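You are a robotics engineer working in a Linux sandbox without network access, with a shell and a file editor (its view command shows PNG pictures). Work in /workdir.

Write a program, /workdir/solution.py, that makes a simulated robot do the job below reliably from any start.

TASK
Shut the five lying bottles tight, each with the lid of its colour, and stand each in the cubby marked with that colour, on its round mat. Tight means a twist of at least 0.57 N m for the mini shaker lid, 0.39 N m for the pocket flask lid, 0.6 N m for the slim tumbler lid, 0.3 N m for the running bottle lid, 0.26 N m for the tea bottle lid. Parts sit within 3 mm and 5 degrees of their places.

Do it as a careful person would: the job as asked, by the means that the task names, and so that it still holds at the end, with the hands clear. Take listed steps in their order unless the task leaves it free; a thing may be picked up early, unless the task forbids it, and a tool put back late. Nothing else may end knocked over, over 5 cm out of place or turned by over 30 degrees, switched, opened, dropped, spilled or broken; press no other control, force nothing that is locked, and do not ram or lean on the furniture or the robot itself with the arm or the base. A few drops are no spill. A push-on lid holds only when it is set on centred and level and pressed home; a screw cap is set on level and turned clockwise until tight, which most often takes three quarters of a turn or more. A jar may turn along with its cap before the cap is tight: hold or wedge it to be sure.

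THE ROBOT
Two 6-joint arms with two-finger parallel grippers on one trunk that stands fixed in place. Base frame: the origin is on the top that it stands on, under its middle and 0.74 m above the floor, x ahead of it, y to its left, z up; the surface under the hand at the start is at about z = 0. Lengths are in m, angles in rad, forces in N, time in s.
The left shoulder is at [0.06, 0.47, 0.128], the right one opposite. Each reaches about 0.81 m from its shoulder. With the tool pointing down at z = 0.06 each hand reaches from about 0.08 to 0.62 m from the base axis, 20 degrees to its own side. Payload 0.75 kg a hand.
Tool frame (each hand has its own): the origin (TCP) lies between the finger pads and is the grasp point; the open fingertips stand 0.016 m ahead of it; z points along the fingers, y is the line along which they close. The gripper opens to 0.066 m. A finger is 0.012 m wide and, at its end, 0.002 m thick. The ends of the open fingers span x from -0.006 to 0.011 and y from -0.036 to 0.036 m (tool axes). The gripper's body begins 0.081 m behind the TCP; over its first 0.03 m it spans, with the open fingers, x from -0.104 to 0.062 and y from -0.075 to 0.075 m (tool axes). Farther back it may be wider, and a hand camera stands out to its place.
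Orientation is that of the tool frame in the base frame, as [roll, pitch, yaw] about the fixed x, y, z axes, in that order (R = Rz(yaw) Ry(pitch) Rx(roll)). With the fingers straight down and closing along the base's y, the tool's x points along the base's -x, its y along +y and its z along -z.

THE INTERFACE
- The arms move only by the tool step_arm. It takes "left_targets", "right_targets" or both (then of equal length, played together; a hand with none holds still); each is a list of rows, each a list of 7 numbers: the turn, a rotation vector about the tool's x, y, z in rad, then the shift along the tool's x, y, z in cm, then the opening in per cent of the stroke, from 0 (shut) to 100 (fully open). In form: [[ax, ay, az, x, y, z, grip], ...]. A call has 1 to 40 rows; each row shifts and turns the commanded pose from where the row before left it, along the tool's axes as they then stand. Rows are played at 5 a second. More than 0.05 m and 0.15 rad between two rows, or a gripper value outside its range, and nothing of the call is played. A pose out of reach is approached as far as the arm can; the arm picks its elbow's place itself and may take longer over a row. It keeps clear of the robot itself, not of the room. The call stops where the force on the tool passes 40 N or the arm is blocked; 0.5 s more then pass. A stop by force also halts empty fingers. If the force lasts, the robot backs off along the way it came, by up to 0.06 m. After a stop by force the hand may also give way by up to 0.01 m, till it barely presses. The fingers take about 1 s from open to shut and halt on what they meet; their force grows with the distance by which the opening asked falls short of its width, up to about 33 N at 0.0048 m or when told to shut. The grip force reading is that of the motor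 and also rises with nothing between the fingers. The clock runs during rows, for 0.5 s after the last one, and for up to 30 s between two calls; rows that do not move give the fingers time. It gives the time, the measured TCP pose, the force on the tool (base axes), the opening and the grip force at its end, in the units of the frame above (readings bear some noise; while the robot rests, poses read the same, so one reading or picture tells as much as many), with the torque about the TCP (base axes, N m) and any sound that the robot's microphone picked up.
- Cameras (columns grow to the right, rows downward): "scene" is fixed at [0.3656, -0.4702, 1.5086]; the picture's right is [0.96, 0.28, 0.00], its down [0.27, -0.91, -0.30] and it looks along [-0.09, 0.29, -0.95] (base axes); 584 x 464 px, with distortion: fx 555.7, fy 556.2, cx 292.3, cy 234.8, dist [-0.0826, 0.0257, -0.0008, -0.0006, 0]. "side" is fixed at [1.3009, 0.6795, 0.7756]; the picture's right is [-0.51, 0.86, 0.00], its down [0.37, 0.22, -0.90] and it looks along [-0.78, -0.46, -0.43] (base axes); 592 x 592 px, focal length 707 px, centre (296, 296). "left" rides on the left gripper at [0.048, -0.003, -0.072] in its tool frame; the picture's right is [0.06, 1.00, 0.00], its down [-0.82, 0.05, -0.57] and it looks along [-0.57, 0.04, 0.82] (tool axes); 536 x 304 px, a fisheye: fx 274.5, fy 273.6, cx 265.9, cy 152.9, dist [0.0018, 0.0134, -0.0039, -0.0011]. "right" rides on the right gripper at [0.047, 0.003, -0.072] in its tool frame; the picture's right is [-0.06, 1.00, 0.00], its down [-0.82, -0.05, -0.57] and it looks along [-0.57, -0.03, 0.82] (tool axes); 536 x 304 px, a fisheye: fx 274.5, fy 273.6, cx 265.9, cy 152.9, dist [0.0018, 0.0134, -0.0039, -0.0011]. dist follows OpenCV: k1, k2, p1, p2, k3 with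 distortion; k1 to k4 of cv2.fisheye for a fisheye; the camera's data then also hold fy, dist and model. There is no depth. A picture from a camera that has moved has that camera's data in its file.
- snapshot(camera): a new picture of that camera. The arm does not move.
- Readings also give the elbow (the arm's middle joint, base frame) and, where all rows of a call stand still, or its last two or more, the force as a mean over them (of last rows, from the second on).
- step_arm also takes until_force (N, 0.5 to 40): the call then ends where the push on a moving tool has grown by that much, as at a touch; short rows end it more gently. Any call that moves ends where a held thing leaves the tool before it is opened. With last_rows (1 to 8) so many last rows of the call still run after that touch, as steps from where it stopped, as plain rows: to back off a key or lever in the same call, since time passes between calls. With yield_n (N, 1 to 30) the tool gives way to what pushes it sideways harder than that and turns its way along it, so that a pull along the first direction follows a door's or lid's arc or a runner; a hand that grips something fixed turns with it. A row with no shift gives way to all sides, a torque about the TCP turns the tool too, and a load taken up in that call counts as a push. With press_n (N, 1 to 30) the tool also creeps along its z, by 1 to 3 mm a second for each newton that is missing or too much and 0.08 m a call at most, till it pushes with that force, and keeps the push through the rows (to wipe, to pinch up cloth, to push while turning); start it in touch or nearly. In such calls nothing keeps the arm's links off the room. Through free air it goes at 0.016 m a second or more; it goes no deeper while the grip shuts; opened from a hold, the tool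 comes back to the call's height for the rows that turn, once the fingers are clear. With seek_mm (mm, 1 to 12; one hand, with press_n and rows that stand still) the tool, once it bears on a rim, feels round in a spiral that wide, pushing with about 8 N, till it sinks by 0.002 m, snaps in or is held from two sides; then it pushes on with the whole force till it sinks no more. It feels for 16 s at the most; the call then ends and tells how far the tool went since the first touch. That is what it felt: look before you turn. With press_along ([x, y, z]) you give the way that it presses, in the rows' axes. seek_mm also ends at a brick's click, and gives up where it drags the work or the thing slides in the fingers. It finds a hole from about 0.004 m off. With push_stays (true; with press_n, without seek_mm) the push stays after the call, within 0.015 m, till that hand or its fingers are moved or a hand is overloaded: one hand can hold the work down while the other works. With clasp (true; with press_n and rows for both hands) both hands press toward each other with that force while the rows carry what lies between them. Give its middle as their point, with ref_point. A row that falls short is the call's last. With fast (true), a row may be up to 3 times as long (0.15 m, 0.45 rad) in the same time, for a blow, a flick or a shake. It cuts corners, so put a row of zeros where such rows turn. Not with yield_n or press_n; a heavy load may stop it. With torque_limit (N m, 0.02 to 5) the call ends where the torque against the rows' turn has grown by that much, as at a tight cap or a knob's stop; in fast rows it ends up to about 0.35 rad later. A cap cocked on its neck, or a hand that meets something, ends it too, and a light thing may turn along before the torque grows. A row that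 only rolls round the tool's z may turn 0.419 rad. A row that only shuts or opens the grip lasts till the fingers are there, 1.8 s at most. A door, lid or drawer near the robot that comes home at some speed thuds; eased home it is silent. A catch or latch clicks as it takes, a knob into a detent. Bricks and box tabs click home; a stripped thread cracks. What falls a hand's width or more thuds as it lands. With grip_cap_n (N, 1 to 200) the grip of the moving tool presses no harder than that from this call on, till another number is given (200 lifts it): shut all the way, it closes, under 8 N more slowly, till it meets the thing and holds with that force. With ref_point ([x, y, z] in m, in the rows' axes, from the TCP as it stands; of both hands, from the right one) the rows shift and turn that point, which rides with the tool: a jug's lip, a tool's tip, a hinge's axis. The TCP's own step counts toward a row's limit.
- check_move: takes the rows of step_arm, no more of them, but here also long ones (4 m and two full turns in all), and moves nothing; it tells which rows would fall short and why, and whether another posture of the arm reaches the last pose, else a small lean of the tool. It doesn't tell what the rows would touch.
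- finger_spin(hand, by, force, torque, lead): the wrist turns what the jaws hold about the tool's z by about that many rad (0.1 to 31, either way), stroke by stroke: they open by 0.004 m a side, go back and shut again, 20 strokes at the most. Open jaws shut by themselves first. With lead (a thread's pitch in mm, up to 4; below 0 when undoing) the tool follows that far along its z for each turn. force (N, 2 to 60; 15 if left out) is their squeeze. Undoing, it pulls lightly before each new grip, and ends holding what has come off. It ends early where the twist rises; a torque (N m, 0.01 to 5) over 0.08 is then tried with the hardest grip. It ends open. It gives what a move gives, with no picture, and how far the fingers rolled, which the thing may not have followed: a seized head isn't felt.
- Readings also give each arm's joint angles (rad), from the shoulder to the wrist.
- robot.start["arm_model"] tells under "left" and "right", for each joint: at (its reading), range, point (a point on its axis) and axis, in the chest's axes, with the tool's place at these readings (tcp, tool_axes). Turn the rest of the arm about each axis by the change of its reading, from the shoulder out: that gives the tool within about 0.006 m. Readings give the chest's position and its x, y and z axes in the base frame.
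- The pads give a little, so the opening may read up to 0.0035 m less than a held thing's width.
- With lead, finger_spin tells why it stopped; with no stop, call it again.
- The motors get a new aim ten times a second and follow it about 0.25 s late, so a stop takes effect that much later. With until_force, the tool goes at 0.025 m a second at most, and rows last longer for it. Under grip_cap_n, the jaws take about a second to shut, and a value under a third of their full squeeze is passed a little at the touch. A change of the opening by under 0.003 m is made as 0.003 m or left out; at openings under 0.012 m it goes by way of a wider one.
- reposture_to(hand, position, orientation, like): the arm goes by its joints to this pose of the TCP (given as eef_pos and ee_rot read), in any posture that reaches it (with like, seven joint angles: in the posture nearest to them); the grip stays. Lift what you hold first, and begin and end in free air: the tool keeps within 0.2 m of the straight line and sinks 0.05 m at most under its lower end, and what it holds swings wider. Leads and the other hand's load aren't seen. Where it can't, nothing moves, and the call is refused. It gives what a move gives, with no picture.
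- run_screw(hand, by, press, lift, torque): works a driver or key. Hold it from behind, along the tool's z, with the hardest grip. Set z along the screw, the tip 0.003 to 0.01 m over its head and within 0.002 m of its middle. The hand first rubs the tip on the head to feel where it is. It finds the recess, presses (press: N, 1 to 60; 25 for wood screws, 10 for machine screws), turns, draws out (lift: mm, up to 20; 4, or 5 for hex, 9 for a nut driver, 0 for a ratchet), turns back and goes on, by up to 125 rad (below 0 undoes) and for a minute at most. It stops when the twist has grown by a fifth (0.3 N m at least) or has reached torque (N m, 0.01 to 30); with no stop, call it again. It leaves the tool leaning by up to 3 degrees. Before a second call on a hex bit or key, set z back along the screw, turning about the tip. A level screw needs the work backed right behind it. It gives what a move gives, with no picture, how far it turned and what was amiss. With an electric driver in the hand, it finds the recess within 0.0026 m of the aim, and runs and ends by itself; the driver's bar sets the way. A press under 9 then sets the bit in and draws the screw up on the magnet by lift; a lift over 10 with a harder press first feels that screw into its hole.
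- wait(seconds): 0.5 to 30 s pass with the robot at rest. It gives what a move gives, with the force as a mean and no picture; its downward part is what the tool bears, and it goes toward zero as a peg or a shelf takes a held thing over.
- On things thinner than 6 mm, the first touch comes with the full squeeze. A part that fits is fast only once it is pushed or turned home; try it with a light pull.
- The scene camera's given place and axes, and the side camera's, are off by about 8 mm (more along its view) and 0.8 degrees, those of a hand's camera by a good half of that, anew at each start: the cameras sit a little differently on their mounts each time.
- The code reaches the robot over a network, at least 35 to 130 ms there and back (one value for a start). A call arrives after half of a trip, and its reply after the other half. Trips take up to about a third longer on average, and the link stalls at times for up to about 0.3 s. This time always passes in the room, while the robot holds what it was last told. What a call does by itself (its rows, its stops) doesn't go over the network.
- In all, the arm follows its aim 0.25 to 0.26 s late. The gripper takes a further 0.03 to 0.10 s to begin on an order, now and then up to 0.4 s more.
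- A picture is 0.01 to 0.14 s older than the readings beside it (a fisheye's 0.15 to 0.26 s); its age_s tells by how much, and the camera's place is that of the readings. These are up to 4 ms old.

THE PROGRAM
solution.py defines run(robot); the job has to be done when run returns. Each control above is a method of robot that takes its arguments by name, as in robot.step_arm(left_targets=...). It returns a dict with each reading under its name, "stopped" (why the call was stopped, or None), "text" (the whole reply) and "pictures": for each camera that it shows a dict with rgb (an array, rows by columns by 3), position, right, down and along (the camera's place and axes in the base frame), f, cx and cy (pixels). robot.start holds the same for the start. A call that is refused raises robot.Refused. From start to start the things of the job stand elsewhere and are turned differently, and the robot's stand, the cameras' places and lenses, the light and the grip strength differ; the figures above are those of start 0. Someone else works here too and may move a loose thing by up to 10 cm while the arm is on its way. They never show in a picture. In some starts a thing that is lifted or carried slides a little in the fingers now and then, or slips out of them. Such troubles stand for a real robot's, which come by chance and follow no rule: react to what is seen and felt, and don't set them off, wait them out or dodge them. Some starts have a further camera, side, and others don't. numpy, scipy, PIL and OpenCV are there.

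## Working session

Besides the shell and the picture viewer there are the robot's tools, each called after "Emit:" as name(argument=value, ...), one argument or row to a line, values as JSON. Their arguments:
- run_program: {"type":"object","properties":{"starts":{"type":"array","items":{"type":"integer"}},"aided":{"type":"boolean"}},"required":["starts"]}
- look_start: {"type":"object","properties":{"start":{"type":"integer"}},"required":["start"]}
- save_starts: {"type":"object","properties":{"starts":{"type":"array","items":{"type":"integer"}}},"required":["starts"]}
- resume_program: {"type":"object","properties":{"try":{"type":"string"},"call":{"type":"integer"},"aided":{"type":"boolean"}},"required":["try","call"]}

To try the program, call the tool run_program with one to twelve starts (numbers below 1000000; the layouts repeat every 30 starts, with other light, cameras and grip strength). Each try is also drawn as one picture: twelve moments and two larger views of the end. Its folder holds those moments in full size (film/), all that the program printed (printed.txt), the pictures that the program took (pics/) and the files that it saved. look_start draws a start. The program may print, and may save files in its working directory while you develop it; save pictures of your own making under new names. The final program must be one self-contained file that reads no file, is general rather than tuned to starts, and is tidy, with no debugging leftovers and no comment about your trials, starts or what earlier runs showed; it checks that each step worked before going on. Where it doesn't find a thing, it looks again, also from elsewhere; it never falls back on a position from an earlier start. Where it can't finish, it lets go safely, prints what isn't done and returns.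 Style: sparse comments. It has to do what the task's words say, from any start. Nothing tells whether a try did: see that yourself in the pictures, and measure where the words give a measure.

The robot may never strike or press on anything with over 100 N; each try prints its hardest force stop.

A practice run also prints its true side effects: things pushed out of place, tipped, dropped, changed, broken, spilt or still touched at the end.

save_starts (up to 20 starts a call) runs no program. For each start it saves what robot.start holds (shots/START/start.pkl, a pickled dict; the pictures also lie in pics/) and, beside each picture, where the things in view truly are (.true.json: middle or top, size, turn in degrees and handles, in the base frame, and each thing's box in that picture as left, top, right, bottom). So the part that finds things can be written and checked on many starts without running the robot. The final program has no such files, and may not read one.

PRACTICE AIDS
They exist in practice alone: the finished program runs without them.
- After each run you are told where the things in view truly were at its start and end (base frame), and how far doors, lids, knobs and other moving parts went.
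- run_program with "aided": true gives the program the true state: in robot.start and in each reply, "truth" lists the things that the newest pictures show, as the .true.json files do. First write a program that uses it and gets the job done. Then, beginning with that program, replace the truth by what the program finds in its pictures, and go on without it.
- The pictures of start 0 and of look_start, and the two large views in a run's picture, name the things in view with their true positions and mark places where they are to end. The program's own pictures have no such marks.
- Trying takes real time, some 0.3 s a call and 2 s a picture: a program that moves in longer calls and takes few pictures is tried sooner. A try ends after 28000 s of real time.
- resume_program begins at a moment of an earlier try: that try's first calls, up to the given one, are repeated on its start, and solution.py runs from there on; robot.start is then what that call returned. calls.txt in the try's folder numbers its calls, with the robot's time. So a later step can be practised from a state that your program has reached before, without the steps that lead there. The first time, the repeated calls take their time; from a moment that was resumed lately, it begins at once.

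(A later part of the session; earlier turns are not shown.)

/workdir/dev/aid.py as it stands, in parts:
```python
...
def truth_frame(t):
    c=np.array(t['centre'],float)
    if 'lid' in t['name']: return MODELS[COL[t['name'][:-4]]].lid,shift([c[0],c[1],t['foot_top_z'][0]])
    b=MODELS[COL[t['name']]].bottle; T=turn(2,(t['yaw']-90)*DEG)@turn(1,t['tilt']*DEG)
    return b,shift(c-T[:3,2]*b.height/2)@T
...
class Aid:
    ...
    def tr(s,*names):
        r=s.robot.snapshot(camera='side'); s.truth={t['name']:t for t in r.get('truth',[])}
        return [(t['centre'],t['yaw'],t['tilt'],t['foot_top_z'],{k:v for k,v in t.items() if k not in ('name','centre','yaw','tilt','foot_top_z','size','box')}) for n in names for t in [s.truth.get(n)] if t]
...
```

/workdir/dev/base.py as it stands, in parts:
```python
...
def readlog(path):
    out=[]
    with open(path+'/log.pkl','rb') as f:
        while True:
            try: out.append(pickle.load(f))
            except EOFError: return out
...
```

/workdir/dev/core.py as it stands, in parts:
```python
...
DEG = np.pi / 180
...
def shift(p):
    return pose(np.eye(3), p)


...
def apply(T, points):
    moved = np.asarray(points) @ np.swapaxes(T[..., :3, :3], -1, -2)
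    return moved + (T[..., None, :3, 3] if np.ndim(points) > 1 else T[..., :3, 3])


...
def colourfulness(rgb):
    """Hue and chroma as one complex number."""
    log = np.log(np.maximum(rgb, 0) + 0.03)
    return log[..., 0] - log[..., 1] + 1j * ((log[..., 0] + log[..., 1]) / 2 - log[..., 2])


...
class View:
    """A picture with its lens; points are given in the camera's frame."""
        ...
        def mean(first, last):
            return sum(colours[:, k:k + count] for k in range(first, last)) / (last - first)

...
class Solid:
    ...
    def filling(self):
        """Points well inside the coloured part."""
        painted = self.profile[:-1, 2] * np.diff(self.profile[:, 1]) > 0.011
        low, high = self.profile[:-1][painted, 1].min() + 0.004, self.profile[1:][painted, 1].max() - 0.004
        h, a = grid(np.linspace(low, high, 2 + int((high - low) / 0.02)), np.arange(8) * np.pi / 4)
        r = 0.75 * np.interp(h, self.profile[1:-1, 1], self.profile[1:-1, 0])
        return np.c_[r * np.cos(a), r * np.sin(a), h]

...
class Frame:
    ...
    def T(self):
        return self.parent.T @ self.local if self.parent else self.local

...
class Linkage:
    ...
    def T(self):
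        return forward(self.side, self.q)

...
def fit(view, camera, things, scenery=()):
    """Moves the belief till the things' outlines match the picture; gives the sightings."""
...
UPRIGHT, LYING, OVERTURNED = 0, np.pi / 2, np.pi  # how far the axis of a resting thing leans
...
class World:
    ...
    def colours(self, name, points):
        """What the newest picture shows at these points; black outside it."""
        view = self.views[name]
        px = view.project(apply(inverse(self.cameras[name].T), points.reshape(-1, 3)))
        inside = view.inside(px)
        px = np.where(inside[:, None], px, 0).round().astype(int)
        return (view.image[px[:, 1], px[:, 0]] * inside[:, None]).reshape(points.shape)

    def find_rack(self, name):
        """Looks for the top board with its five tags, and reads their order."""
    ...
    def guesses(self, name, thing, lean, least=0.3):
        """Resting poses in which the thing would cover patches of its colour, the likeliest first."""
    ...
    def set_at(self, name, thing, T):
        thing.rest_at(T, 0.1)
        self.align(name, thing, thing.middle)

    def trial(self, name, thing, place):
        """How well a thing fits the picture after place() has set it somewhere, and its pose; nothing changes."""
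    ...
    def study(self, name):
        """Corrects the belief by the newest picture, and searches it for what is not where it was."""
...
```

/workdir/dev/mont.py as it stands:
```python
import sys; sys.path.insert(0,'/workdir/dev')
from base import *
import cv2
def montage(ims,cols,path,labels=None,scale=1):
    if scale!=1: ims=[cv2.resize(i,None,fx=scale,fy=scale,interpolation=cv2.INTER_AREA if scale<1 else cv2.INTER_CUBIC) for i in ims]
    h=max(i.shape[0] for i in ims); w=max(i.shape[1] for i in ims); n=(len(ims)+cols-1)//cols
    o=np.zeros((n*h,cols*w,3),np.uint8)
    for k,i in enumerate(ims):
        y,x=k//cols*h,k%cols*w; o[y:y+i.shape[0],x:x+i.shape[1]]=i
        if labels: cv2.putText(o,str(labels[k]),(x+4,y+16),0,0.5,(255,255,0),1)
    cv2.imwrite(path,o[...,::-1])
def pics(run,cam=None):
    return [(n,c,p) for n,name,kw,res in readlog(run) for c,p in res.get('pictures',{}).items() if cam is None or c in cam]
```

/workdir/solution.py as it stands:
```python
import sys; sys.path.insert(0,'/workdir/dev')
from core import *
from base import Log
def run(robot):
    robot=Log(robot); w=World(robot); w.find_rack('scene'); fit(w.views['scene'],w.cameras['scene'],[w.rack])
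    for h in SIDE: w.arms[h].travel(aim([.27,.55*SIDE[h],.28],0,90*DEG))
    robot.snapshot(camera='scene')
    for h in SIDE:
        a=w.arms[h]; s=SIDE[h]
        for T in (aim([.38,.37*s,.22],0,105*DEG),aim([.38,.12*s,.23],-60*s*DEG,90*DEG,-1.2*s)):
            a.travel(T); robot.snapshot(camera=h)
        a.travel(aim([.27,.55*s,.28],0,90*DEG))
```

```bash
cd /workdir/dev; cat > d3.py <<'EOF'
from core import *
from aid import truth_frame,diff
from base import readlog
from mont import montage
class R: pass
ims=[]
for s in (4,9,13,20):
    L=readlog('/workdir/runs/016_start%d'%s); r=R(); r.start=L[0][3]; tr={t['name']:t for t in r.start['truth']}
    w=World(r); w.find_rack('scene'); w.views['scene']=View(L[3][3]['pictures']['scene'],w.views['scene'].white); w.study('scene')
    E={}
    for t in w.things:
        nm=t.model.name+' lid'*int(t.shape.height<.05); sh,T=truth_frame(tr[nm]); E[nm]=t.middle-apply(T,sh.middle)
    med=np.median(list(E.values()),0); print({k:((v-med)*1000).round(1).tolist() for k,v in E.items()})
    t=w.lids['blue']; T=shift(med)@truth_frame(tr['pocket flask lid'])[1]
    c=w.colours('scene',apply(T,t.shape.filling())); k=colourfulness(c); print(np.abs(k).round(2),(np.angle(k)/DEG%360).round(),c.max(-1).round(2))
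    print([ (T[:3,3], w.trial('scene',t,lambda:w.set_at('scene',t,T))) for T in w.guesses('scene',t,UPRIGHT)])
    w.set_at('scene',t,T); x=fit(w.views['scene'],w.cameras['scene'],[t])[t]; print(x.count,x.support,x.against)
    px=x.pixels.mean(0).astype(int); ims.append(cv2.resize(w.views['scene'].rgb[px[1]-20:px[1]+20,px[0]-20:px[0]+20],None,fx=6,fy=6,interpolation=0))
montage(ims,4,'/workdir/pics/m.png')
EOF
python3 d3.py
```

```text
{'mini shaker': [7.5, 1.5, -1.2], 'pocket flask': [-0.4, -0.9, -0.6], 'slim tumbler': [4.4, 0.0, 0.0], 'running bottle': [-1.9, -1.4, -1.7], 'tea bottle': [5.6, 0.6, -0.6], 'mini shaker lid': [-1.4, 1.0, 0.3], 'slim tumbler lid': [3.5, -1.8, 0.3], 'running bottle lid': [0.0, 0.0, 4.8], 'tea bottle lid': [-1.7, -0.6, 0.6]}
[0.04 0.22 0.37 0.19 0.13 0.18 0.19 0.03 0.03 0.21 0.24 0.3  0.23 0.18 0.21 0.03 0.08 0.21 0.21 0.21 0.18 0.16 0.21 0.17] [261. 247. 242. 262. 250. 248. 253. 260. 260. 245. 245. 244. 246. 252. 248. 260. 248. 250. 248. 246. 248. 254. 253. 251.] [1.55 0.88 0.41 0.29 0.3  0.86 0.82 1.55 1.55 0.85 0.74 0.4  0.3  0.92 0.84 1.55 1.52 0.84 0.86 0.79 0.89 0.85 0.86 0.82]
[]
54 52.0 2.0
{'mini shaker': [1.2, 2.9, -1.2], 'pocket flask': [-0.7, -1.8, -0.5], 'slim tumbler': [0.0, 0.1, 0.0], 'running bottle': [0.0, -2.4, -1.7], 'tea bottle': [1.2, 0.8, -0.6], 'mini shaker lid': [-2.9, 0.0, 0.3], 'slim tumbler lid': [0.8, -2.9, 0.3], 'running bottle lid': [-1.9, 0.2, 4.8], 'tea bottle lid': [-2.4, -1.8, 0.7]}
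[0.15 0.25 0.37 0.28 0.17 0.15 0.01 0.02 0.11 0.23 0.28 0.31 0.16 0.13 0.05 0.04 0.16 0.22 0.22 0.2  0.2  0.12 0.11 0.1 ] [252. 244. 237. 240. 256. 252.   3. 318. 251. 241. 243. 241. 249. 248. 281. 277. 247. 252. 252. 240. 248. 251. 258. 255.] [0.83 0.58 0.34 0.28 0.35 0.83 1.59 1.56 0.99 0.72 0.58 0.32 0.78 0.9  1.33 1.43 0.86 0.82 0.83 0.78 0.83 0.92 0.96 1.06]
[]
54 46.987137 2.9463868
{'mini shaker': [0.0, -0.6, -1.2], 'pocket flask': [3.3, 0.0, -0.5], 'slim tumbler': [-0.1, -0.4, 0.0], 'running bottle': [3.8, 0.5, -1.7], 'tea bottle': [-1.1, -0.3, -0.6], 'mini shaker lid': [-0.1, 0.3, 0.3], 'slim tumbler lid': [3.9, 0.4, 0.3], 'running bottle lid': [-1.1, 1.6, 4.8], 'tea bottle lid': [1.7, -0.9, 0.7]}
[0.19 0.27 0.34 0.34 0.25 0.22 0.06 0.02 0.13 0.26 0.24 0.26 0.24 0.2  0.16 0.13 0.21 0.25 0.24 0.26 0.25 0.24 0.22 0.2 ] [247. 245. 241. 239. 245. 249. 259. 275. 250. 245. 244. 245. 248. 246. 244. 249. 249. 244. 244. 245. 248. 248. 247. 248.] [0.78 0.76 0.49 0.44 0.74 0.77 1.47 1.63 0.99 0.76 0.79 0.78 0.76 0.8  0.82 0.91 0.79 0.76 0.79 0.78 0.75 0.78 0.77 0.78]
[]
52 46.85319 2.6172044
{'mini shaker': [-4.7, 0.3, -1.2], 'pocket flask': [7.1, 0.0, -0.6], 'slim tumbler': [-1.8, -0.4, 0.0], 'running bottle': [9.9, 2.7, -1.7], 'tea bottle': [-3.4, -0.7, -0.6], 'mini shaker lid': [0.5, 0.1, 0.3], 'slim tumbler lid': [-0.5, 0.1, 0.3], 'running bottle lid': [0.0, -0.7, 4.8], 'tea bottle lid': [4.2, -0.5, 0.7]}
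[0.16 0.24 0.26 0.24 0.23 0.17 0.05 0.05 0.13 0.19 0.22 0.22 0.18 0.17 0.05 0.05 0.17 0.17 0.18 0.17 0.16 0.15 0.15 0.11] [247. 247. 243. 242. 242. 248. 249. 253. 246. 247. 245. 246. 246. 248. 253. 253. 246. 248. 247. 248. 247. 248. 248. 248.] [0.85 0.54 0.36 0.31 0.33 0.84 1.24 1.24 1.   0.77 0.61 0.57 0.72 0.84 1.24 1.24 0.84 0.84 0.85 0.83 0.84 0.87 0.85 1.11]
[]
56 42.260513 0.0
```

View /workdir/pics/m.png

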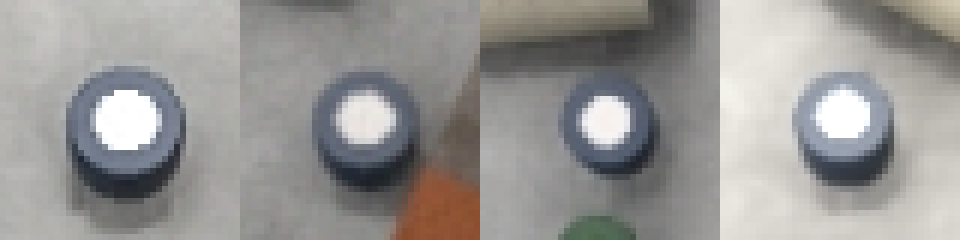

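```bash
cd /workdir; ls runs; for r in 014 015; do cat runs/${r}*/solution.py; cut -c1-220 runs/${r}*/printed.txt | tail -n 32; done; cat dev/t7.py
```

```text
002_start1
004_start0
005_start6
006_start0
007_start0
008_start0
009_start0
010_start0
011_start6
012_start0
013_start0
014_start0
015_start0
016_start1
016_start13
016_start17
016_start2
016_start20
016_start26
016_start28
016_start3
016_start39
016_start4
016_start6
016_start9
import sys; sys.path.insert(0,'/workdir/dev')
from ex2 import *
def run(robot):
    w=resume(robot,'013_start0',62); m=MODELS['pink']; b=w.things[m.name]; lid=w.things[m.name+' lid']; H=w.arms['right']; S=w.arms['left']
    def rep(tag): print(tag,'rim',diff(b.T@shift(Z*b.shape.height),lid.T)[:5],'F',S.force,H.force,'tq',w.reading['left_ft_torque'],'q6',S.linkage.read[5].round(2),w.tr(m.name,m.name+' lid'))
    S.glide(shift(-Z*.004)@S.T); rep('near')
    c=w.reading['clock']; print(S.play([],2,press_n=6,seek_mm=5),w.reading['clock']-c); print(w.reading['text'][-500:]); rep('seek')
    w.look('right'); w.look('left'); w.save()
near rim [ 3.72 -1.14  0.79 -0.61 -0.11] F [  9.8 -16.4   4. ] [-2.7 -1.5  6.8] tq [0.02, 0.1, 0.09] q6 1.38 [([0.35, 0.034, 0.073], -160.0, 1, [0.0, 0.146], {}), ([0.354, 0.031, 0.162], 148.0, 1, [0.147, 0.177], {})]
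stopped in row 2 (left hand): it sank and bears again, or is held from two sides; the commanded pose is now the measured one 9.299999999999997
: 0.0528
right_gripper_force: 32.2
right_joint angles: [0.707, 0.737, 0.0, 1.517, 1.726, 1.19, -2.258]
right_elbow: [0.2472, -0.3099, 0.3098]
left joints allow a turn about the tool's z of: [4.363, -1.571]
the left tool went since the first touch: [-0.0017, 0.0018, -0.0113]
chest position: [0.0, 0.0002, 0.128]
chest axes: [[1.0, 0.0, 0.0], [0.0, 1.0, 0.0], [0.0, 0.0, 1.0]]
stopped in row 2 (left hand): it sank and bears again, or is held from two sides; the commanded pose is now the measured one
seek rim [  0.65   1.   -12.3   -0.69  -0.72] F [  8.1 -12.5   6.5] [-1.7 -1.8 -0.1] tq [0.31, 0.32, 0.03] q6 1.39 [([0.352, 0.032, 0.073], -160.0, 0, [0.0, 0.145], {}), ([0.352, 0.032, 0.15], 148.0, 0, [0.135, 0.164], {
67 look right innov [ 0.38 -0.15 -0.01  0.02 -0.03 -0.05] pi:4/24 bl:26/0 piL:20/6 grL:12/0 orL:11/0
68 look left innov [-0.32  0.23  0.9  -0.06 -0.18 -0.05] ra:39/0 pi:15/58 bl:30/0 piL:45/25 blL:12/0 crL:36/1
saved 68
import sys; sys.path.insert(0,'/workdir/dev')
from ex2 import *
def run(robot):
    w=resume(robot,'014_start0',68); m=MODELS['pink']; b=w.things[m.name]; lid=w.things[m.name+' lid']; H=w.arms['right']; S=w.arms['left']
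    def rep(tag): print(tag,'rim',diff(b.T@shift(Z*b.shape.height),lid.T)[:3],'F',S.force,'tq',w.reading['left_ft_torque'][2],w.reading['right_ft_torque'][2],'q6',S.linkage.read[5].round(3),'w',S.width,[(x[0],x[1],x[2],x[4]) for x in w.tr(m.name,m.name+' lid')])
    def roll(a,step,**kw):
        n=int(np.ceil(abs(a)/step)); r=S.call('step_arm',left_targets=[[0,0,a/n,0,0,0,S.opening]]*n,**kw); return r['stopped']
    rep('start')
    for k in range(4):
        for j in range(2 if k==0 else 3):
            st=roll(1.,.2,torque_limit=.15); rep('turn %s'%st)
            if st: break
        if st: break
        S.grip(100,1); rep('open'); roll(-3,.4); S.grip(0,1); rep('shut')
    w.save()
    for k in range(12):
        st=roll(.03,.015); rep('inch %s'%st)
    print(w.reading['text'][-300:])
    S.grip(100,1); rep('open')
turn None rim [  1.64  -0.63 -14.84] F [-2.2  3.   0.7] tq 0.16 -0.01 q6 0.4 w 0.0556 [([0.351, 0.034, 0.074], -160.0, 2, {}), ([0.349, 0.034, 0.149], -80.0, 2, {})]
turn None rim [  0.16  -2.89 -15.7 ] F [ 4.1 -7.8  2.2] tq 0.19 -0.1 q6 -0.605 w 0.0556 [([0.352, 0.033, 0.074], -160.0, 2, {}), ([0.35, 0.034, 0.148], -138.0, 2, {})]
open rim [  0.56  -2.3  -15.47] F [-2.6  5.6 -2.9] tq -0.01 0.0 q6 -0.607 w 0.0656 [([0.352, 0.033, 0.074], -161.0, 2, {}), ([0.35, 0.034, 0.148], -138.0, 2, {})]
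shut rim [ -2.93   1.65 -15.26] F [ 4.4 -5.4  2.3] tq -0.04 -0.04 q6 2.387 w 0.0554 [([0.353, 0.032, 0.074], -161.0, 2, {}), ([0.351, 0.033, 0.148], -138.0, 2, {})]
turn None rim [ -0.63   1.95 -15.82] F [-5.7  9.  -0.5] tq 0.2 -0.07 q6 1.397 w 0.0554 [([0.352, 0.033, 0.074], -161.0, 2, {}), ([0.35, 0.034, 0.148], 165.0, 2, {})]
turn None rim [  0.79   0.31 -16.45] F [-3.4  4.  -0.5] tq 0.17 -0.15 q6 0.401 w 0.0554 [([0.353, 0.033, 0.075], -161.0, 2, {}), ([0.351, 0.034, 0.148], 108.0, 2, {})]
turn None rim [ -0.    -1.96 -16.87] F [-2.7  3.9  0.8] tq 0.17 -0.11 q6 -0.597 w 0.0554 [([0.352, 0.033, 0.075], -161.0, 2, {}), ([0.35, 0.034, 0.148], 51.0, 2, {})]
open rim [  0.55  -1.84 -15.64] F [-2.8  4.9 -4.3] tq 0.09 0.04 q6 -0.6 w 0.066 [([0.352, 0.033, 0.075], -160.0, 2, {}), ([0.35, 0.034, 0.147], 51.0, 2, {})]
shut rim [ -3.33   2.15 -14.63] F [-4.2  6.9 -0.5] tq -0.03 0.02 q6 2.387 w 0.0556 [([0.353, 0.032, 0.074], -161.0, 2, {}), ([0.351, 0.034, 0.146], 51.0, 2, {})]
turn None rim [ -0.87   2.44 -15.07] F [-0.4  1.8 -0.2] tq 0.28 -0.08 q6 1.407 w 0.0556 [([0.353, 0.032, 0.075], -161.0, 2, {}), ([0.351, 0.034, 0.146], -6.0, 2, {})]
turn stopped in row 3 (left hand): the torque grew by the amount asked; the commanded pose is now the measured one rim [  1.67  -0.87 -15.29] F [ 1.1 -1.2  0.3] tq -0.88 0.61 q6 1.132 w 0.0556 [([0.351, 0.029, 0.075], -1
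saved 104
inch None rim [  1.66  -0.82 -15.29] F [-4.2  8.3  1.2] tq -0.3 0.52 q6 1.129 w 0.0556 [([0.351, 0.03, 0.075], -161.0, 2, {}), ([0.35, 0.032, 0.146], -22.0, 2, {})]
inch None rim [  1.64  -1.06 -15.4 ] F [-1.6  1.3 -0.1] tq 0.4 -0.1 q6 1.116 w 0.0556 [([0.352, 0.03, 0.075], -161.0, 2, {}), ([0.351, 0.032, 0.146], -22.0, 2, {})]
inch None rim [  1.5   -1.03 -15.43] F [-7.9 11.4 -0.4] tq 0.76 -0.56 q6 1.101 w 0.0556 [([0.354, 0.031, 0.076], -162.0, 2, {}), ([0.352, 0.033, 0.147], -23.0, 2, {})]
inch None rim [  1.97  -1.71 -15.49] F [-1.2 -0.6  0. ] tq 0.72 -0.58 q6 1.067 w 0.0556 [([0.354, 0.03, 0.076], -164.0, 2, {}), ([0.353, 0.032, 0.147], -25.0, 2, {})]
inch None rim [  1.94  -1.43 -15.4 ] F [ 4.  -6.1  1.7] tq 0.89 -0.64 q6 1.046 w 0.0556 [([0.354, 0.03, 0.076], -165.0, 2, {}), ([0.353, 0.033, 0.147], -26.0, 2, {})]
inch None rim [  2.14  -1.21 -15.25] F [ 4.4 -8.5  2.5] tq 1.06 -0.79 q6 1.019 w 0.0556 [([0.355, 0.03, 0.075], -166.0, 2, {}), ([0.354, 0.032, 0.146], -27.0, 2, {})]
inch None rim [  2.3   -1.28 -15.24] F [ 2.4 -5.5  0.6] tq 1.11 -0.83 q6 0.991 w 0.0556 [([0.355, 0.03, 0.075], -166.0, 2, {}), ([0.354, 0.032, 0.146], -29.0, 2, {})]
inch None rim [  2.32  -1.37 -15.3 ] F [ 3.4 -7.5  0.9] tq 1.19 -0.88 q6 0.964 w 0.0556 [([0.355, 0.03, 0.075], -166.0, 2, {}), ([0.354, 0.032, 0.146], -30.0, 2, {})]
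inch None rim [  2.    -1.39 -15.52] F [-7.5  8.5 -1.4] tq 1.01 -0.96 q6 0.927 w 0.0556 [([0.354, 0.031, 0.076], -168.0, 2, {}), ([0.354, 0.033, 0.147], -32.0, 2, {})]
inch None rim [  1.6   -1.09 -15.66] F [ 0.5 -4.2  0.3] tq 1.06 -0.77 q6 0.898 w 0.0556 [([0.355, 0.031, 0.076], -168.0, 2, {}), ([0.355, 0.033, 0.147], -33.0, 2, {})]
inch None rim [  1.66  -0.95 -15.64] F [-1.9 -0.4 -0.5] tq 1.26 -0.96 q6 0.874 w 0.0554 [([0.355, 0.031, 0.076], -168.0, 2, {}), ([0.355, 0.033, 0.147], -34.0, 2, {})]
inch None rim [  0.97  -1.08 -15.74] F [ 3.  -6.6  1.8] tq 1.05 -0.88 q6 0.844 w 0.0554 [([0.356, 0.03, 0.076], -168.0, 2, {}), ([0.356, 0.032, 0.147], -34.0, 2, {})]
516
right_gripper_force: 28.4
right_joint angles: [0.709, 0.735, 0.0, 1.513, 1.745, 1.182, -2.251]
right_elbow: [0.246, -0.3099, 0.3111]
left joints allow a turn about the tool's z of: [3.84, -2.269]
chest position: [0.0, 0.0002, 0.128]
chest axes: [[1.0, 0.0, 0.0], [0.0, 1.0, 0.0], [0.0, 0.0, 1.0]]
open rim [  1.57   1.38 -14.42] F [-4.8  7.8 -3.6] tq 0.12 -0.15 q6 0.811 w 0.066 [([0.355, 0.029, 0.075], -168.0, 2, {}), ([0.354, 0.032, 0.146], -34.0, 2, {})]
from core import *
np.set_printoptions(precision=2,suppress=True,linewidth=200)
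class F: pass
order=['blue','green','orange','pink','cream']
for rx,ry in ((.214,0),(.214,.05),(.164,0),(.164,.05)):
    rack=F(); rack.T=shift([rx,ry,0]); rack.shape=Rack(order)
    for tint,side in (('orange','left'),('green','right'),('pink','left')):
        m=MODELS[tint]; p=apply(rack.T,rack.shape.mat(tint))
        for roll in (np.pi,0):
            res=[]
            for h in (.06,.075,.09,.105,.12,.145):
              if h>m.bottle.height-.03 and h<.14: continue
              for pitch in range(0,61,5):
                G=aim([0,0,h],0,pitch*DEG,roll)@shift(-Z*.007)
                sp=Space(side,2*m.bottle.radius+.006,rack,[],None,(inverse(G),m.shut))
                yaws=np.arange(160,201,2.5)*DEG
                T=shift(p)@turn(2,yaws)@G
                g=sp.gap(solve_joints(side,T),True)
                k=g.argmax(); res.append((round(g[k]*1000,1),h,pitch,round(yaws[k]/DEG),solve_joints(side,T[k])[[2,4]].round(2).tolist()))
            res.sort(reverse=True)
            print(rx,ry,tint,side,'top' if roll else 'under',res[:3],[r for r in res if r[1]==.09][:1])
```

```bash
cd /workdir; cd dev; time python3 t7.py | grep top | sed 's/np.float64//g' | cut -c1-260
```

```text
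0.214 0 orange left top [((3.3), 0.09, 45, 180, [0.88, 1.86]), ((3.3), 0.09, 40, 180, [0.84, 1.91]), ((3.3), 0.075, 45, 180, [0.91, 1.83])] [((3.3), 0.09, 45, 180, [0.88, 1.86])]
0.214 0 green right top [((10.4), 0.145, 5, 180, [1.4, 2.2]), ((10.4), 0.12, 5, 180, [1.41, 2.17]), ((10.4), 0.105, 5, 180, [1.42, 2.15])] [((10.0), 0.09, 10, 180, [1.43, 2.08])]
0.214 0 pink left top [((8.9), 0.145, 10, 180, [1.4, 2.15]), ((8.9), 0.145, 5, 180, [1.4, 2.2]), ((8.9), 0.105, 10, 180, [1.42, 2.1])] [((8.9), 0.09, 10, 180, [1.43, 2.08])]
0.214 0.05 orange left top [((5.3), 0.145, 25, 180, [1.03, 2.06]), ((4.0), 0.145, 20, 182, [1.08, 2.06]), ((4.0), 0.105, 30, 180, [1.11, 1.95])] [((3.7), 0.09, 30, 180, [1.13, 1.93])]
0.214 0.05 green right top [((10.4), 0.145, 5, 180, [1.18, 2.19]), ((10.3), 0.145, 10, 180, [1.18, 2.16]), ((8.7), 0.145, 15, 180, [1.18, 2.12])] [((7.0), 0.09, 20, 180, [1.23, 2.0])]
0.214 0.05 pink left top [((8.9), 0.145, 10, 180, [1.58, 2.16]), ((8.9), 0.105, 10, 180, [1.6, 2.09]), ((8.9), 0.105, 5, 180, [1.59, 2.14])] [((8.9), 0.09, 10, 180, [1.6, 2.07])]
0.164 0 orange left top [((6.9), 0.145, 20, 180, [0.93, 2.01]), ((5.7), 0.145, 15, 182, [0.99, 2.0]), ((5.5), 0.145, 5, 185, [1.06, 2.01])] [((4.0), 0.09, 30, 180, [1.03, 1.87])]
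0.164 0 green right top [((10.4), 0.145, 5, 180, [1.59, 2.09]), ((10.4), 0.145, 0, 180, [1.6, 2.14]), ((10.4), 0.12, 5, 180, [1.6, 2.06])] [((10.0), 0.09, 10, 180, [1.61, 1.98])]
0.164 0 pink left top [((8.9), 0.145, 10, 180, [1.59, 2.05]), ((8.9), 0.145, 5, 180, [1.59, 2.09]), ((8.9), 0.145, 0, 180, [1.6, 2.14])] [((8.9), 0.09, 10, 180, [1.61, 1.98])]
0.164 0.05 orange left top [((3.8), 0.145, 30, 180, [1.25, 1.91]), ((3.3), 0.09, 45, 180, [1.38, 1.66]), ((3.3), 0.09, 40, 180, [1.36, 1.71])] [((3.3), 0.09, 45, 180, [1.38, 1.66])]
0.164 0.05 green right top [((10.4), 0.145, 5, 180, [1.38, 2.09]), ((10.4), 0.145, 0, 180, [1.39, 2.13]), ((10.4), 0.12, 5, 180, [1.39, 2.07])] [((10.0), 0.09, 10, 180, [1.41, 1.99])]
0.164 0.05 pink left top [((8.9), 0.145, 10, 180, [1.76, 2.06]), ((8.9), 0.145, 5, 180, [1.77, 2.1]), ((8.9), 0.145, 0, 180, [1.77, 2.14])] [((8.9), 0.09, 10, 180, [1.79, 1.97])]
real	0m3.950s
user	0m3.574s
sys	0m0.397s
```

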